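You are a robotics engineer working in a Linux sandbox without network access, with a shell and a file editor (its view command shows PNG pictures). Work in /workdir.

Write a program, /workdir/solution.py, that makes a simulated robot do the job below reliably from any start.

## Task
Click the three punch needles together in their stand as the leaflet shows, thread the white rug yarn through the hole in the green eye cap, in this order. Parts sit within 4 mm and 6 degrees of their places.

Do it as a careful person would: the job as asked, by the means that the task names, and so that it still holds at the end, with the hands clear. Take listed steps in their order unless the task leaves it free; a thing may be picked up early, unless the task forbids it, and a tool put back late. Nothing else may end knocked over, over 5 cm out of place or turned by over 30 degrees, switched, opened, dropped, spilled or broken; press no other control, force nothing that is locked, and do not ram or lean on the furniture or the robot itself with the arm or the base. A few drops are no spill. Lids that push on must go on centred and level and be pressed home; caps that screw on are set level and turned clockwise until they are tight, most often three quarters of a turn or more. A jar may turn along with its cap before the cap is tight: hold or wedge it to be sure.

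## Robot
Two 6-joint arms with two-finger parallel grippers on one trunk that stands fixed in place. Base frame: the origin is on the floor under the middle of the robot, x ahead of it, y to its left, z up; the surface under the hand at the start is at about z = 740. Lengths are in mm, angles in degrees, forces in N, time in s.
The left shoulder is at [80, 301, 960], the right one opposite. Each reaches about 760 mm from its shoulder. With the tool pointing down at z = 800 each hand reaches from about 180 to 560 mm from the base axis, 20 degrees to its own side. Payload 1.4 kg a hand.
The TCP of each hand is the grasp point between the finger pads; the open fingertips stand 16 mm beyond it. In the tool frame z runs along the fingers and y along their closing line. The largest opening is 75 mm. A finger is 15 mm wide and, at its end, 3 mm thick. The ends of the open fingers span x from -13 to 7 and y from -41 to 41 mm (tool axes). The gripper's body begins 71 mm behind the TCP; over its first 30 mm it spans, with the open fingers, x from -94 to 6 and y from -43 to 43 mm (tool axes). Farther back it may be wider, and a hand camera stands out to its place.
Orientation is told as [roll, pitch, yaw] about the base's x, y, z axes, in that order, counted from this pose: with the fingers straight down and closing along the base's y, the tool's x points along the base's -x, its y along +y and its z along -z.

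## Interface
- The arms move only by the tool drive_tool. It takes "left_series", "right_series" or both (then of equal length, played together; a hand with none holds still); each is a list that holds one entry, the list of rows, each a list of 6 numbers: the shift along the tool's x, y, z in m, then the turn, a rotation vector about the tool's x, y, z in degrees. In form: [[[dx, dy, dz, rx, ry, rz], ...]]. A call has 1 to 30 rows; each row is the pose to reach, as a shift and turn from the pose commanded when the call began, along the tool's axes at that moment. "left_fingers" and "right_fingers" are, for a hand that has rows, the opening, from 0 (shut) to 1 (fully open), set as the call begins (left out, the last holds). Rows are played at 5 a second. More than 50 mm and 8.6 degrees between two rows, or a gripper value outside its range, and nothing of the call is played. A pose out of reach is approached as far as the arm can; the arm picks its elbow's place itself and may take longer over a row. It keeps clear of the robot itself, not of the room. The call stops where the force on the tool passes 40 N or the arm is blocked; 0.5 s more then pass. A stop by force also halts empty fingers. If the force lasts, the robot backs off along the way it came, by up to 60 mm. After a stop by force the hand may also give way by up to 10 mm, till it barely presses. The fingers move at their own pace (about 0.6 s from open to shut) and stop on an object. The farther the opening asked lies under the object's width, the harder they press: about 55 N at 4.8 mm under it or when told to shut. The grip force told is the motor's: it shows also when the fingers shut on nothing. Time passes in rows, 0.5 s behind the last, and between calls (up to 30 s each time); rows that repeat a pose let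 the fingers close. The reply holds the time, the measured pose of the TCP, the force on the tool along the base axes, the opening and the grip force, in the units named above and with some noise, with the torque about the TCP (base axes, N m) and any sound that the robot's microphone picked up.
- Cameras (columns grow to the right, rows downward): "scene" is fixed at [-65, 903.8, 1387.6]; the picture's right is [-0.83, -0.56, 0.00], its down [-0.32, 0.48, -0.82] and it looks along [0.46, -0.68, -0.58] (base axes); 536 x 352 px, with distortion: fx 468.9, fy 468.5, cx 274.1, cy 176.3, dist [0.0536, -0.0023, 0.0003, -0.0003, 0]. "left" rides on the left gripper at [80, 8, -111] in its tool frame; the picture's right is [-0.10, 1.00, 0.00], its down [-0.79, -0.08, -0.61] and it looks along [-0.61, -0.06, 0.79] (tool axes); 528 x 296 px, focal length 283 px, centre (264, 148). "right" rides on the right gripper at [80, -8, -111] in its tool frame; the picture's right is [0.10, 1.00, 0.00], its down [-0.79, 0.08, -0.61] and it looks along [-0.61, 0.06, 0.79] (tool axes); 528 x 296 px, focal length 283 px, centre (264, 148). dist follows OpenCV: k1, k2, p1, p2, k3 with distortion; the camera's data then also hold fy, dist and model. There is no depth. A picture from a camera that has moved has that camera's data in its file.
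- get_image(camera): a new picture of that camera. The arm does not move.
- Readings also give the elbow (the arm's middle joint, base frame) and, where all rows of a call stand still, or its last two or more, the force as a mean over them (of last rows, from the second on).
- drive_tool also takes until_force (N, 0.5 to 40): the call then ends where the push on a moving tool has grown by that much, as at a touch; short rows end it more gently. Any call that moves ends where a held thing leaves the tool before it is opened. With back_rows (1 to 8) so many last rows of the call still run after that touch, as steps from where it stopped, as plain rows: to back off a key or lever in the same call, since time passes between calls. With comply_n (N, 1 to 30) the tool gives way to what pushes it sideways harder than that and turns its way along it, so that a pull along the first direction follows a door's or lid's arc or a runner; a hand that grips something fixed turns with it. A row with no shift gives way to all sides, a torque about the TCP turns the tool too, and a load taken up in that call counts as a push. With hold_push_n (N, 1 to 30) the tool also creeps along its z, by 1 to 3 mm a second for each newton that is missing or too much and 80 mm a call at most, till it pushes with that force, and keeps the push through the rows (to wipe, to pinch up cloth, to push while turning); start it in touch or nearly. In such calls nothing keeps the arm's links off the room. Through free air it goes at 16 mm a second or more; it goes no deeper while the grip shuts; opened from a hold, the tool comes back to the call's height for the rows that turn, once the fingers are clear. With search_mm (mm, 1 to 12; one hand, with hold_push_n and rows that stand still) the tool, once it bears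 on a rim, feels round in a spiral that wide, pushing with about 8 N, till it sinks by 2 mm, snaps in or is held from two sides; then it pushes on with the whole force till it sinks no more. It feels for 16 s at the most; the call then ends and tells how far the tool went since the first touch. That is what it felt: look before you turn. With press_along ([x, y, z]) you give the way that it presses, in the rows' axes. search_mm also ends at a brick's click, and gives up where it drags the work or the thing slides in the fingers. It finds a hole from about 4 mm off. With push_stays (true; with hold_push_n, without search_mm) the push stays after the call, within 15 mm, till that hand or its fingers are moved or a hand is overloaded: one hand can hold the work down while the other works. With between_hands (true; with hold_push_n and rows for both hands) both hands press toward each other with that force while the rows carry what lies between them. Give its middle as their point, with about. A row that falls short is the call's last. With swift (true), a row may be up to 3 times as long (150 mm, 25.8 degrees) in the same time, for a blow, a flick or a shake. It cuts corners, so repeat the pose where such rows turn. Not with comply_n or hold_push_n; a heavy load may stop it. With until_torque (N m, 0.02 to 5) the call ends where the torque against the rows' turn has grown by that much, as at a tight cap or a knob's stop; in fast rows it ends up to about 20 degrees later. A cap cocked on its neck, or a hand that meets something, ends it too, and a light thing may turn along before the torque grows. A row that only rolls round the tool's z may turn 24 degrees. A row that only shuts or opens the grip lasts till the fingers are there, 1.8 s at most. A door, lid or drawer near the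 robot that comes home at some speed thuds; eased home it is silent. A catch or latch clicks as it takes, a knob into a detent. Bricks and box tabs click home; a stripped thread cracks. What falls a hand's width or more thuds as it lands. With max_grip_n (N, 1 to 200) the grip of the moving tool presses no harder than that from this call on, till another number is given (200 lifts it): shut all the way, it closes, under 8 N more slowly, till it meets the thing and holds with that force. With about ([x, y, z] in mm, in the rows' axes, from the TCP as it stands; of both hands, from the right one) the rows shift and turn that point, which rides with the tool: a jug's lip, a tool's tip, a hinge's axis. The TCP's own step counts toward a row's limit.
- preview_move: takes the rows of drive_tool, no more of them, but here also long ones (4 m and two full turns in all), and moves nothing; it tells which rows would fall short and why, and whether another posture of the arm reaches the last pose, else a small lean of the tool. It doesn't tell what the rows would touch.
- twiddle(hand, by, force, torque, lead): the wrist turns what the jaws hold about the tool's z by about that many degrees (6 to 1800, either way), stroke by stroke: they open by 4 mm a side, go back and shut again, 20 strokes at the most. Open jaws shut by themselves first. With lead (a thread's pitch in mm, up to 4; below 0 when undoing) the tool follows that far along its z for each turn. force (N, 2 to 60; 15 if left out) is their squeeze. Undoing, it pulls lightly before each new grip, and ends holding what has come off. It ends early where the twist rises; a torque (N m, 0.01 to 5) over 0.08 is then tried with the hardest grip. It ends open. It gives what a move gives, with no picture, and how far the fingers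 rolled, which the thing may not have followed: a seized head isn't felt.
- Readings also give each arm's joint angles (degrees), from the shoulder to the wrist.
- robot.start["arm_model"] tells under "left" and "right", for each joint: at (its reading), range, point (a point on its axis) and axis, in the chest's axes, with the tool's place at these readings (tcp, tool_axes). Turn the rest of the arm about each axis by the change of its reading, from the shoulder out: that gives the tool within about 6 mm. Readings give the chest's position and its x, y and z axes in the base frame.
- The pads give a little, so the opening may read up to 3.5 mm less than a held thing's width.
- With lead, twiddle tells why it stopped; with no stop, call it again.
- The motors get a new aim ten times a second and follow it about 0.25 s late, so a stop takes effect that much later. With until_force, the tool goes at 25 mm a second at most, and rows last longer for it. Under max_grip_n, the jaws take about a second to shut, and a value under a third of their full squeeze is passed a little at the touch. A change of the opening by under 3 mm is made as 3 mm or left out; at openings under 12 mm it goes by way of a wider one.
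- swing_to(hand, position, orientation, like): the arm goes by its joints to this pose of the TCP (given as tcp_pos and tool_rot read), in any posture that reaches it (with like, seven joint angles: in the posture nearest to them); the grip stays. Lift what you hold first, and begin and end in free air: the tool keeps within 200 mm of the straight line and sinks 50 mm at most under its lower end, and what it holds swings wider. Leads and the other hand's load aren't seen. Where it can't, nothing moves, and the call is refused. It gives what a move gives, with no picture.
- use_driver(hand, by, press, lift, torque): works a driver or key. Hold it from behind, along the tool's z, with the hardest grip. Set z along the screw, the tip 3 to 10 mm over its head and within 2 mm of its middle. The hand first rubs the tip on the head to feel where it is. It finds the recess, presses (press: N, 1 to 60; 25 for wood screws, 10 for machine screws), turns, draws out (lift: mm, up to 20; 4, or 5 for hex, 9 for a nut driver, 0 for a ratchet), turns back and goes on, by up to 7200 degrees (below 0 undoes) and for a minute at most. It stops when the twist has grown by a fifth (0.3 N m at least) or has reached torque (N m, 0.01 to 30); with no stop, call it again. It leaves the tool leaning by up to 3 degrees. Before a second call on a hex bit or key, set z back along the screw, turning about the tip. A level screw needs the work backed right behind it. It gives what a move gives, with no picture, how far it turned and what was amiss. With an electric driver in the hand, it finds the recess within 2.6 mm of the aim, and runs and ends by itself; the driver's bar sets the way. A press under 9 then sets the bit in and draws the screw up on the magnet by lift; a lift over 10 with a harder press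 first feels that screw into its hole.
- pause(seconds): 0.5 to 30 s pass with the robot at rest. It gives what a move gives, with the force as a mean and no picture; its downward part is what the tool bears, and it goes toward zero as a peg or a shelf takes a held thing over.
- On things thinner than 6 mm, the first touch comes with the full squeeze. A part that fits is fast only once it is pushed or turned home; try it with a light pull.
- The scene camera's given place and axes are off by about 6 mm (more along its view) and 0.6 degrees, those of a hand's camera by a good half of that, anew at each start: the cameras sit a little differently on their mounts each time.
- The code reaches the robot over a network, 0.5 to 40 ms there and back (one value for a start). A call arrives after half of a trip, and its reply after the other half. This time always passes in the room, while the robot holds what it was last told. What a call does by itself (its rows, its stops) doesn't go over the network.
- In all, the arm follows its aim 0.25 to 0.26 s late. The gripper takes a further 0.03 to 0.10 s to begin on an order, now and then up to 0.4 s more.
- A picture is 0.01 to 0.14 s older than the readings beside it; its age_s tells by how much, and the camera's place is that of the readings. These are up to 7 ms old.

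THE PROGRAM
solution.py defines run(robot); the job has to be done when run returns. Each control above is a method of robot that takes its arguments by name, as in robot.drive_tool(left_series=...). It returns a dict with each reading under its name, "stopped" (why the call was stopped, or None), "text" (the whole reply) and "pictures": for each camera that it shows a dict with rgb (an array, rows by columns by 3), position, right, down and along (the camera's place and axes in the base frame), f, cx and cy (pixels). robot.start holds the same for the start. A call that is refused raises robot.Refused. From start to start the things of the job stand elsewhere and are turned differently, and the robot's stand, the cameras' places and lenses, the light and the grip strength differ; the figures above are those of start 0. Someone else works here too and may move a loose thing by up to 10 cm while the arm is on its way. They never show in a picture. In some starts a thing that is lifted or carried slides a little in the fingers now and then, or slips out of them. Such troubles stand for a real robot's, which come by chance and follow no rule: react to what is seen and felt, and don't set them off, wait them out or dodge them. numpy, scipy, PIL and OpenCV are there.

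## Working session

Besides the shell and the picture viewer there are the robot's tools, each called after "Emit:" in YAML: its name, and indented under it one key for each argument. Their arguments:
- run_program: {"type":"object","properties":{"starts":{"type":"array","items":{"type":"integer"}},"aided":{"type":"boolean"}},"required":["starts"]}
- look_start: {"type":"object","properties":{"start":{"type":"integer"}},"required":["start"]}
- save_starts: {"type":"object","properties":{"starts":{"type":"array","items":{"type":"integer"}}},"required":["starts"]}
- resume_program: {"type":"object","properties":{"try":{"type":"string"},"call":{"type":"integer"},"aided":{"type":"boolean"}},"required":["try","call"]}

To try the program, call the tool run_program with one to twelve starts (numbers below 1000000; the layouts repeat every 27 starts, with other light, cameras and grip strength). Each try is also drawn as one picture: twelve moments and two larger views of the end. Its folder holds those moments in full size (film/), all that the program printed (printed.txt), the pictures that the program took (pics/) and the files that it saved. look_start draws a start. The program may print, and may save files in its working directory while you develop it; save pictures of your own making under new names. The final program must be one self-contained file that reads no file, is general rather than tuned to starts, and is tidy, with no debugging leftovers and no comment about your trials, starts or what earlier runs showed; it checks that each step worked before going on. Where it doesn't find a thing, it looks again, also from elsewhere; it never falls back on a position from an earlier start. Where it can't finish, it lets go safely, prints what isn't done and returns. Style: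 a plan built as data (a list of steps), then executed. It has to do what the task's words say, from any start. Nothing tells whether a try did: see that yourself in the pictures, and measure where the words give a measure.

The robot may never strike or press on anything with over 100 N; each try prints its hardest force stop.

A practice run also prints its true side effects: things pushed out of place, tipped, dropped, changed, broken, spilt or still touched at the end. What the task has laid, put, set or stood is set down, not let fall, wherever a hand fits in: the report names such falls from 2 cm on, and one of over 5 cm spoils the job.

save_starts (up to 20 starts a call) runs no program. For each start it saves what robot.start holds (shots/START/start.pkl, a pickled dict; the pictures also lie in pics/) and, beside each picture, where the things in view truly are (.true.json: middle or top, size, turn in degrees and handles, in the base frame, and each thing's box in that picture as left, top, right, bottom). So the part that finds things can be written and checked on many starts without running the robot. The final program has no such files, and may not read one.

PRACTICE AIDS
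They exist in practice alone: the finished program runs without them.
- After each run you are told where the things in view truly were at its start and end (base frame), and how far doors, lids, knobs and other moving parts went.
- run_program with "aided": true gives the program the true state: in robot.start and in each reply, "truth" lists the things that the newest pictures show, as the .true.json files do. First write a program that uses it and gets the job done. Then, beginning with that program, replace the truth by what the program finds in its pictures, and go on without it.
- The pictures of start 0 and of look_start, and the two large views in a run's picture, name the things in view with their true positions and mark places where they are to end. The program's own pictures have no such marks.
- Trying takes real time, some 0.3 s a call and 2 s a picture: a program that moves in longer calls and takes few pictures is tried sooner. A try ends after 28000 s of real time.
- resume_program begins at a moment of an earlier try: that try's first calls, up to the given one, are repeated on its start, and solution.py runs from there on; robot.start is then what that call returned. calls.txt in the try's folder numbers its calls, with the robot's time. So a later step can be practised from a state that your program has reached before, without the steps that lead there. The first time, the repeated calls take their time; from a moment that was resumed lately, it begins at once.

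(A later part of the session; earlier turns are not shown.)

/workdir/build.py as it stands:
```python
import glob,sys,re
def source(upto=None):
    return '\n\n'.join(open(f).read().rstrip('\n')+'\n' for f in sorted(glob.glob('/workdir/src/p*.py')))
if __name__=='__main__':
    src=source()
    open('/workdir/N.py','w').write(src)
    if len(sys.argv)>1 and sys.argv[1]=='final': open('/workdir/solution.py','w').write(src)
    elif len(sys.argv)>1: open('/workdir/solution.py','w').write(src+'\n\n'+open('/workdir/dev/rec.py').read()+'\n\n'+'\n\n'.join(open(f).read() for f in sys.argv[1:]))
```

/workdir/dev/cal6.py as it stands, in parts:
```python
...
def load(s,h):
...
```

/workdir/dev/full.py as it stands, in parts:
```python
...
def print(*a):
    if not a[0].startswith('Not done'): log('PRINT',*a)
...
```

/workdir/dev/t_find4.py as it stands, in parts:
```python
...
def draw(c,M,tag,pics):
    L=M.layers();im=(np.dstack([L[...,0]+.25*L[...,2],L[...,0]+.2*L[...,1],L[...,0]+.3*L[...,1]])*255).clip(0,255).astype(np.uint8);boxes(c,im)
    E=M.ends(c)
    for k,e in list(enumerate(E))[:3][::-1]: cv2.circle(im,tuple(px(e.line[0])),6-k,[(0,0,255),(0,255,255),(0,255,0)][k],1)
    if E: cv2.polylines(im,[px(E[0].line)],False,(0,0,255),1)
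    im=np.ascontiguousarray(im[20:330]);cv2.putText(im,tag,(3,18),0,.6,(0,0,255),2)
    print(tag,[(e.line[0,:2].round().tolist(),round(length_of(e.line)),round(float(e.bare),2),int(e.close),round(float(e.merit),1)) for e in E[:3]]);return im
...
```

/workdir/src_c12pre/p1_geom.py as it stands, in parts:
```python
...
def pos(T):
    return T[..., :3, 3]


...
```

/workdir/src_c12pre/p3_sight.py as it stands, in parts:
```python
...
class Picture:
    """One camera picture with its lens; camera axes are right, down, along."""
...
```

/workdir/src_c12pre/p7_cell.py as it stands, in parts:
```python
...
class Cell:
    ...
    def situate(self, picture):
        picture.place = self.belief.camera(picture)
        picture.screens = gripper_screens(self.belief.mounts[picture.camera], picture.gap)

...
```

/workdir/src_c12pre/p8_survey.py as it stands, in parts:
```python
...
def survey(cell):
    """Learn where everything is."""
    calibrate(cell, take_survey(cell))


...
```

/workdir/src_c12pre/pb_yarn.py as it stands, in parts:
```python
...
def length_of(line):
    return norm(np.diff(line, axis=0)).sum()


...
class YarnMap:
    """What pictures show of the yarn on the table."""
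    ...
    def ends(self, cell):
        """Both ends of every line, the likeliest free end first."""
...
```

```bash
cd /workdir && cat src/p8_survey.py
```

```text
# ---------------------------------------------------------------- surveying the table

WORK_AREA = np.array(list(itertools.product(np.arange(230.0, 800, 30), np.arange(-430.0, 700, 30), [TABLE])))


def view_worth(cameras, points, gap, boxes):
    """How well each camera pose would show each point past some boxes and fingers with a gap, from 0 to 1."""
    local = carry(inverse(cameras), points)
    across, down = (np.moveaxis(local[..., :2] / np.maximum(local[..., 2:], 1), -1, 0))
    clear = (np.abs(across) < 0.88) & (down > -0.48) & (down < np.minimum(np.abs(np.abs(across) - gap / 290) - 0.18, 0.3))
    for box in boxes:
        clear &= ~box.hides(pos(cameras), points)
    steep = (pos(cameras)[:, None, 2] - points[:, 2]) / norm(local)
    return clear * np.clip(380 / norm(local), 0, 1) ** 2 * np.clip(2.2 * steep - 0.9, 0, 1)


def sweep(cell, points, wants, count, distances=(280, 400), hands=HANDS, together=False, boxes=()):
    """Take pictures from the postures that best show the wanted points, bit by bit or all together."""
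    options = [cell.viewpoints(hand, points, distances, (0, 45), 8000, cell.shapes()) for hand in hands]
    owner = np.repeat(hands, [len(q) for q, _ in options])
    q, cameras = (np.concatenate(part) for part in zip(*options))
    gap, chosen = max(cell.arms[hand].gap for hand in hands), []
    worth = np.vstack([view_worth(some, points, gap, boxes) for some in np.array_split(cameras, 20)], dtype=np.float32)
    if together:
        worth *= np.mean(worth > 0, 1, keepdims=True) ** 6
    for _ in range(min(count, len(q))):
        apart = [np.minimum(1, 0.3 + norm(q[:, 3:] - q[k, 3:]) / 90) * (norm(pos(cameras) - pos(cameras[k])) > 60)
                 for k in chosen]
        chosen.append(np.argmax(worth @ wants * np.min(apart + [np.ones(len(q))], 0)))
        wants *= 1 - 0.6 * worth[chosen[-1]]
    pictures = []
    for hand in sorted(set(owner[chosen]), key=lambda hand: -norm(cell.arms[hand].q - PARK)):
        cell.park(OTHER[hand])
        own = [k for k in chosen if owner[k] == hand]
        while own:
            own.sort(key=lambda k: -norm(q[k] - cell.arms[hand].q))
            cell.go(str(hand), q[own.pop()])
            pictures.append(cell.look(str(hand)))
    return pictures


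def search(cell, points, count):
    """Pictures of some points on the table, past what stands about and with the fingers shut."""
    for hand in HANDS:
        if cell.arms[hand].opening:
            cell.park(hand)
            cell.arms[hand].set_fingers(0)
    return sweep(cell, points, np.ones(len(points)), count, (220, 380), boxes=cell.boxes())


def searches(cell, near):
    """Ever more pictures: round a place, if there is one, then behind what stands about, then of the whole table."""
    spots = plan_points(TABLE + 4)[::6, ::6].reshape(-1, 3)
    gaps = np.min([box.distance(spots) for box in cell.boxes()], 0)
    nooks = spots[(gaps > 4) & (gaps < 34)]
    areas = [(nooks[nooks[:, 0] > np.median(nooks[:, 0])], 7), (WORK_AREA, 12), (nooks, 10), (WORK_AREA, 12)]
    if near is not None and (around := (norm((spots - near)[:, :2]) < 135) & (gaps > 4)).any():
        areas.insert(0, (spots[around], 5))
    pictures = []
    for points, count in areas:
        pictures = pictures[-12:] + search(cell, points, count)
        yield pictures


def fit_mount(pictures, guess, doubt):
    """Where a camera sits on its gripper, from the outline of the fingers; the guess is good to about doubt."""
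    told = [picture.place for picture in pictures]
    for picture in pictures:
        picture.place, picture.screens = np.eye(4), []
    seams = {round(picture.gap): finger_seam(picture.gap) for picture in pictures}

    def trace(place, span):
        return [Edges(picture, place, [seams[round(picture.gap)]], span) for picture in pictures]

    tool, _ = fit_outline(trace, inverse(guess), information(*[doubt] * 3, 0.4, 0.4, 0.4) * len(pictures) / 2,
                          np.geomspace(4.5 * doubt, 2, 6))
    for picture, place in zip(pictures, told):
        picture.place = place
    return inverse(tool)


def spot_stand(picture):
    """The stand's sighting in a picture that shows all three rings, however far off the camera's place is."""
    rings, eye, best = [], pos(picture.place), None
    for colour in COLOURS:
        spots = [(picture.on_level(centre, STAND_TOP), area) for centre, area in picture.blobs(colour)]
        rings.append([spot for spot, area in spots if 300 < true_area(picture, spot, area) < 1500])
    for red, blue, green in itertools.product(*rings):
        if abs(norm(green - red) - 150) < 35 and norm((red + green) / 2 - blue) < 12:
            middle = eye + (blue - eye) * 150 / norm(green - red)
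            guess = pose(about(2, bearing(green - red)), middle) @ at(y=-HOLES["blue"][1])
            place, (edges,) = fit_outline(lambda place, span: [STAND.trace(picture, place, span)], guess,
                                          information(10, 10, 15, 5, 5, 5), (6, 5, 3, 2))
            sighting = Sighting(edges, place)
            if sighting.hits > max(70, 0.6 * sighting.looked) and (best is None or sighting.hits > best.hits):
                best = sighting
    return best


def true_area(picture, spot, pixels):
    """The area square to the line of sight of so many pixels at a spot."""
    local = picture.local(spot)
    return pixels * local[2] ** 3 / norm(local) / picture.f[0] ** 2


def level(place, height):
    """The upright pose nearest to a place, at a height."""
    return pose(about(2, bearing(rot(place)[:, 0])), [*pos(place)[:2], height])


def resting_poses(part):
    """The ways a part may stand, lie or lean on the table or hang on the point block."""
    tilts = {"point": (90, 76, 106), "handle": (93, 82, 103), "cap": (90, 135)}[part.kind]
    axes = [heading(h) * math.sin(math.radians(t)) + UP * math.cos(math.radians(t))
            for t in tilts for h in range(0, 360, 12 if part.kind != "cap" else 30)]
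    poses = pose(frame_along(np.array(axes)), np.zeros(3))
    poses[:, 2, 3] = TABLE - part.lowest(poses)
    heights = [-part.stages[0, 0]] + [BLOCK_SIZE[2] + 7] * (part.kind == "point")
    return np.array([*(at(z=TABLE + height) for height in heights), *poses])


def colour_match(part, places, pictures):
    """For each place, the matching less the mismatching area of the part's colours, and the area in view."""
    gain, area, views = np.zeros(len(places)), np.zeros(len(places)), 1e-9
    for picture in pictures:
        weight = min(1, 350 / norm(picture.local(pos(places[0])))) ** 2
        views += weight
        for drum in part.drums:
            points, areas = drum.patches()
            points, areas = carry(places, points), areas @ np.swapaxes(rot(places), -1, -2)
            facing = np.maximum(np.sum(areas * unit(pos(picture.place) - points), -1), 0) * weight
            facing *= picture.shows(points[0].mean(0))
            match = picture.sample(drum.colour, points) - (0.2 if drum.colour == "grey" else 0.4)
            gain += np.sum(facing * np.maximum(match, picture.sample("black", points) - 1.05), -1)
            area += facing.sum(-1)
    return gain / views, area / views


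def likely_poses(part, picture, pixel, pictures, rng):
    """Gain, area and place of the resting pose behind a pixel that best explains the colours, and of its reverse."""
    def match(places):
        gains, areas = colour_match(part, places, pictures)
        return gains - 40 * (part.kind == "cap") * (places[:, 2, 2] < 0.9), areas

    def polished(place):
        for size in (1.4, 1, 0.6, 0.35):
            jitter = rng.normal(size=(30, 3)) * size * (np.arange(30) > 0)[:, None]
            trials = pose(about(2, 6 * jitter[:, 2]) @ rot(place), pos(place) + jitter * [2.5, 2.5, 0])
            gains, areas = match(trials)
            place = trials[gains.argmax()]
        return gains.max(), areas[gains.argmax()], place

    places = resting_poses(part)
    places[:, :3, 3] = picture.on_level(np.tile(pixel, (len(places), 1)), places[:, 2, 3])
    results = [polished(places[k]) for k in np.argsort(-match(places)[0])[:1 if part.kind == "cap" else 3]]
    best = max(results, key=lambda result: result[0])
    pivot = at(*carry(best[2], part.middles()[0]))
    return [best] if best[2][2, 2] > 0.9 else [best, polished(rolled(pivot, 180) @ inverse(pivot) @ best[2])]


def on_work_area(cell, spot):
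    """Whether a spot on the table is before the robot and not behind the leaflet."""
    hidden = [shape.distance(spot) < -3 for shape in cell.furniture.get("leaflet", [])[1:]]
    return norm(WORK_AREA - spot).min() < 70 and not any(hidden)


def spot_parts(cell, pictures, names):
    """Search the pictures for loose parts; gives the place of each that is found."""
    taken = [name for name in cell.known() if name not in names]
    shapes = [THINGS[name].shape(cell.place(name)) for name in taken] + cell.screens()
    found = {}
    for colour in {PARTS[name].colour for name in names}:
        own = [THINGS[name].shape(cell.place(name)) for name in taken if THINGS[name].colour in (colour, "")]
        blobs = [(area, picture, centre) for picture in pictures for centre, area in picture.blobs(colour)]
        tried, offers = [], []
        for area, picture, centre in sorted(blobs, key=lambda blob: -blob[0]):
            spots = picture.on_level(np.tile(centre, (4, 1)), TABLE + np.array([9.0, 20, 34, 47]))
            if (not 90 < true_area(picture, spots[0], area) < 900 or norm(spots[0] - pos(picture.place)) > 750
                    or not on_work_area(cell, spots[0]) or any(norm(spots - spot).min() < 9 for spot in tried) or any(s.distance(spots).min() < 3 for s in own)):
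                continue
            views = [[view for view in pictures if view.shows(spot, 6)
                      and not hidden_by(shapes, pos(view.place), spot[None])[0]] for spot in spots]
            around = np.array([(0, 0, 0), *(4 * heading(np.arange(0, 360, 60)))])
            support = [np.mean([view.sample(colour, spot + around).max() for view in seen] or [0])
                       for spot, seen in zip(spots, views)]
            if max(support) < 0.55:
                continue
            k = int(np.argmax(np.array(support) - [0, 0.05, 0.1, 0.1]))
            tried.append(spots[k])
            near = sorted(views[k], key=lambda view: norm(view.local(spots[k])))[:5]
            fits = [(*fit, part) for part in PARTS.values() if part.colour == colour
                    for fit in likely_poses(part, picture, centre, near, cell.rng)]
            for gain, seen_area, guess, part in fits:
                if part.name in names and gain > max(0.75 * max(fit[0] for fit in fits), 0.12 * seen_area):
                    place, share = refine_part(part, guess, near, shapes)
                    offers.append((share + gain / seen_area, part.name, place, share))
        for _, name, place, share in sorted(offers, key=lambda offer: -offer[0]):
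            apart = all(norm(pos(place) - pos(other)) > 10 for other in found.values())
            if name not in found and share > 0.45 and apart:
                found[name] = place
    return found


def refine_part(part, guess, pictures, shapes):
    """Fit a part's outline in several pictures; gives its place and the share of its outline that is seen."""
    place, traced = fit_outline(lambda place, span: [part.trace(view, place, span, shapes) for view in pictures],
                                guess, information(3, 3, 3, 5, 5, 1), (4, 3, 2))
    return place, sum(edges.hits(place) for edges in traced) / max(20, sum(edges.looked for edges in traced))


def lying(part, spots, bearings):
    """Poses in which a part rests flat on the table: a cap upright, the others on their sides."""
    tilt, height = {"point": (90, 8), "handle": (92.5, 13), "cap": (0, 6.5)}[part.kind]
    return pose(about(2, bearings + 90) @ about(0, tilt), spots * [1, 1, 0] + (TABLE + height) * UP)


def resting(part, place, tolerance=3.0):
    """A place set onto the table where it nearly lies flat there, with the spread of its errors."""
    axis = rot(place)[:, 2]
    flat = lying(part, pos(place), bearing(axis))
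    if angle_between(axis, rot(flat)[:, 2]) < (30 if part.kind == "cap" else 5) and abs(flat[2, 3] - place[2, 3]) < tolerance:
        return flat, (3, 3, 0.05, 0.05, 0.05, 0.01) if part.kind == "cap" else (3, 0.1, 3, 0.4, 4, 0.01)
    return pose(frame_along(axis), pos(place)), (3, 3, 3, 4, 4, 0.01)


def calibrate(cell, pictures):
    """Find the stand, the furniture and the parts in the survey's pictures, and with them the errors of the arms.

    The first round lets the arms' own motion tell where their cameras sit; the second begins from there.
    """
    belief = cell.belief
    own = {hand: [picture for picture in pictures if picture.camera == hand] for hand in HANDS}
    for hand in HANDS:
        belief.mounts[hand] = fit_mount(own[hand], cell.told_mounts[hand], 3.3)
    belief.reset_arms(5.0)
    for picture in pictures:
        cell.situate(picture)
    views = [(picture, {"stand": sighting}) for picture in pictures if (sighting := spot_stand(picture))]
    if len({picture.camera for picture, _ in views}) < len(HANDS):
        raise Trouble("the stand is not in sight of both hands")
    stand = level(views[0][0].place @ views[0][1]["stand"].relative, STAND_TOP)
    belief.put("stand", stand, (60, 60, 0.2, 0.1, 0.1, 15))
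    belief.absorb(views, 1.5, 6)
    for first in (True, False):
        for picture in pictures:
            cell.situate(picture)
        cell.furniture = {"leaflet": leaflet_shapes(spot_leaflet(pictures, cell.rng)[0])}
        for name, place in spot_parts(cell, pictures, list(PARTS)).items():
            belief.put(name, *resting(PARTS[name], place, 5))
        views = [(picture, cell.sightings(picture)[0]) for picture in pictures]
        for hand in () if first else HANDS:
            belief.mounts[hand] = fit_mount(own[hand], nudge(belief.error(hand, "flange")) @ belief.mounts[hand], 1.3)
        belief.reset_arms(5.0 * first)
        belief.put("stand", level(cell.place("stand"), STAND_TOP), (20, 20, 0.2, 0.1, 0.1, 5))
        for name in set(cell.known()) & set(PARTS):
            belief.loosen(name, np.where(np.diag(belief.cov)[belief.slots[name]] > 4, 8, 0))
        belief.absorb(views, 1.2, 6)
    for picture in pictures:
        cell.situate(picture)
    cell.furniture = spot_furniture(cell, pictures)
    cell.yarn_map = YarnMap(cell, pictures)
    cell.yarn = next((end.line for end in cell.yarn_map.ends(cell)), None)
    spots = [pos(cell.place(name)) for name in cell.known()] + [pos(shapes[0].place) for shapes in cell.furniture.values()]
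    mark_border(cell, [*spots, *carry(cell.furniture["point block"][0].place, BLOCK_SIZE * [[-0.5], [0.5]])])
    cell.span = np.minimum(np.min(spots, 0) + [25, 0, 0], pos(stand) - [110, 200, 0]), np.minimum(np.max(spots, 0), 620)
    return views


def take_survey(cell):
    """Pictures of the whole table, and by each hand of the stand, with open and with shut fingers."""
    for hand in HANDS:
        cell.park(hand)
        cell.arms[hand].set_fingers(0)
    x, y, _ = WORK_AREA.T
    pictures = sweep(cell, WORK_AREA, np.where((x < 760) & (y > -350) & (y < 660), 1, 0.3), 14)
    seen = [(sighting.hits, picture.place @ sighting.relative) for picture in pictures if (sighting := spot_stand(picture))]
    if not seen:
        raise Trouble("the stand is not to be found")
    rings = STAND.middles()[::2, None] + 35 * heading(np.arange(0, 360, 60))
    rings = carry(max(seen, key=lambda pair: pair[0])[1], rings.reshape(-1, 3))
    for hand, opening in itertools.product(sorted(HANDS, key=lambda hand: hand != pictures[-1].camera), (0, FULL_GAP)):
        cell.arms[hand].set_fingers(opening)
        pictures += sweep(cell, rings, np.ones(len(rings)), 2, (260, 450), (hand,), together=True)
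    return pictures


def survey(cell):
    """Learn where everything is."""
    calibrate(cell, take_survey(cell))


def find_stand(cell):
    """Find the stand anew by its rings, with what stands in it, if the latest pictures have missed it."""
    if not cell.stand_misses:
        return
    last = cell.place("stand")
    with cell.supposing([Box(last, STAND_SIZE + [200, 200, 230])]):
        points = carry(last, cell.rng.uniform(-1, 1, (150, 3)) * [190, 130, 0])
        pictures = sweep(cell, points, np.ones(len(points)), 5, (300, 480))
    plans = [in_plan(picture, np.dstack([picture.likeness(colour) for colour in COLOURS]), STAND_TOP) for picture in pictures]
    maps = sum(image * weight[..., None] for image, weight in plans) / (0.02 + sum(weight for _, weight in plans))[..., None]
    ring = heading(np.arange(0, 360, 15))[:, :2]
    points = np.vstack([HOLES[colour] + radius * ring for colour in COLOURS for radius in (14, 23)])
    weights = np.repeat(np.kron(np.eye(3), [[1], [-0.6]]), len(ring), 0)
    place, _ = match_plan(maps, points, lambda yaw: weights, bearing(rot(last)[:, 0]) + np.arange(-45, 46, 3), cell.rng)
    cell.belief.put("stand", level(place, STAND_TOP), (3, 3, 0.2, 0.1, 0.1, 2))
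    views = [(picture, cell.sightings(picture)[0]) for picture in pictures]
    if sum("stand" in found for _, found in views) < 2:
        cell.belief.put("stand", last, (3, 3, 0.2, 0.1, 0.1, 2))
        raise Trouble("the stand is not to be found")
    cell.belief.absorb(views, 1.0, 4)
    cell.stand_misses = 0


def note_parts(cell, pictures, name):
    """Look for a part in pictures, along with any of its colour whose place is not known."""
    names = [other for other in PARTS if other == name or other not in cell.known()]
    found = spot_parts(cell, pictures, names)
    for other, place in found.items():
        for mistaken in cell.known():
            if mistaken in PARTS and cell.parent(mistaken) is None and norm(pos(cell.place(mistaken)) - pos(place)) < 12:
                cell.forget(mistaken)
        cell.belief.put(other, *resting(PARTS[other], place))
    if found:
        cell.belief.absorb([(picture, cell.sightings(picture, list(found))[0]) for picture in pictures], 1.0, 4)
        mark_border(cell, [pos(place) for place in found.values()])
    return name in found


def from_elsewhere(picture, target):
    """A rating of lines of sight that likes those far from the one of a picture."""
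    return lambda sights: np.minimum(angle_between(sights, target - pos(picture.place)) / 35, 1) ** 2


def confirm_part(cell, name):
    """Make a loose part out afresh in two close pictures, or forget it."""
    target = pos(cell.place(name))
    pictures = [cell.view(target, (0, 40))]
    pictures.append(cell.view(target, (0, 50), (pictures[0].camera,), from_elsewhere(pictures[0], target)))
    if note_parts(cell, pictures, name) and norm(pos(cell.place(name)) - target) < 45:
        return True
    if name in cell.known():
        cell.forget(name)
    return False


def locate(cell, name):
    """Find a loose part: where it was, round there, or anywhere on the table."""
    if name in cell.known() and confirm_part(cell, name):
        return
    for pictures in searches(cell, cell.last_seen.get(name)):
        if note_parts(cell, pictures, name) and confirm_part(cell, name):
            return
    raise Trouble(f"the {name} is not to be found")
```

```bash
cd /workdir && export OMP_NUM_THREADS=1 OPENBLAS_NUM_THREADS=1 && cat dev/t_find4.py && python3 build.py && cd dev && cat > t_find7.py <<'EOF'
from t_find4 import *
d='038_start37';c0=ck(d);c0.yarn_fold=None;pics=[]
for x in Un(open(f'/workdir/runs/{d}/survey.pkl','rb')).load():
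    p=Picture.__new__(Picture);p.__dict__.update(x);p.rgb=p.rgb.astype(np.float32);c0.situate(p);pics.append(p)
M=YarnMap(c0,pics);a=draw(c0,M,d[9:],pics)
cv2.imwrite('/workdir/v/m.png',cv2.resize(a,None,fx=2,fy=2))
for e in M.ends(c0)[:10]: print(e.line[0].round(),e.line[-1].round(),round(length_of(e.line)),round(e.bare,2),round(e.merit,2))
print(pos(M.skein))
EOF
timeout 200 python3 t_find7.py
```

```text
from t_find3 import *
def draw(c,M,tag,pics):
    L=M.layers();im=(np.dstack([L[...,0]+.25*L[...,2],L[...,0]+.2*L[...,1],L[...,0]+.3*L[...,1]])*255).clip(0,255).astype(np.uint8);boxes(c,im)
    E=M.ends(c)
    for k,e in list(enumerate(E))[:3][::-1]: cv2.circle(im,tuple(px(e.line[0])),6-k,[(0,0,255),(0,255,255),(0,255,0)][k],1)
    if E: cv2.polylines(im,[px(E[0].line)],False,(0,0,255),1)
    im=np.ascontiguousarray(im[20:330]);cv2.putText(im,tag,(3,18),0,.6,(0,0,255),2)
    print(tag,[(e.line[0,:2].round().tolist(),round(length_of(e.line)),round(float(e.bare),2),int(e.close),round(float(e.merit),1)) for e in E[:3]]);return im
def survey_case(d):
    c=ck(d);c.yarn_fold=None;pics=[]
    for x in Un(open(f'/workdir/runs/{d}/survey.pkl','rb')).load():
        p=Picture.__new__(Picture);p.__dict__.update(x);p.rgb=p.rgb.astype(np.float32);c.situate(p);pics.append(p)
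    return draw(c,YarnMap(c,pics),d[9:],pics)
if __name__=='__main__':
    from multiprocessing import Pool
    ds=[d.split('/')[-2] for d in sorted(glob.glob('/workdir/runs/03[58]_start*/survey.pkl'))]
    sheet(Pool(2).map(survey_case,ds,1),6)
37 [([668.0, -279.0], 111, 1.0, 0, 3.2), ([667.0, -280.0], 90, 1.0, 0, 2.8), ([629.0, -339.0], 432, 0.13, 0, 0.0)]
[ 668. -279.  742.] [ 595. -353.  742.] 111 1.0 3.22
[ 667. -280.  742.] [ 676. -348.  742.] 90 1.0 2.75
[ 629. -339.  742.] [ 561. -380.  742.] 432 0.13 0.05
[ 676. -348.  742.] [ 667. -280.  742.] 90 0.05 0.01
[ 561. -380.  742.] [ 629. -339.  742.] 432 0.0 0.0
[ 595. -353.  742.] [ 668. -279.  742.] 111 0.0 0.0
[ 618.   -371.05  775.  ]
```

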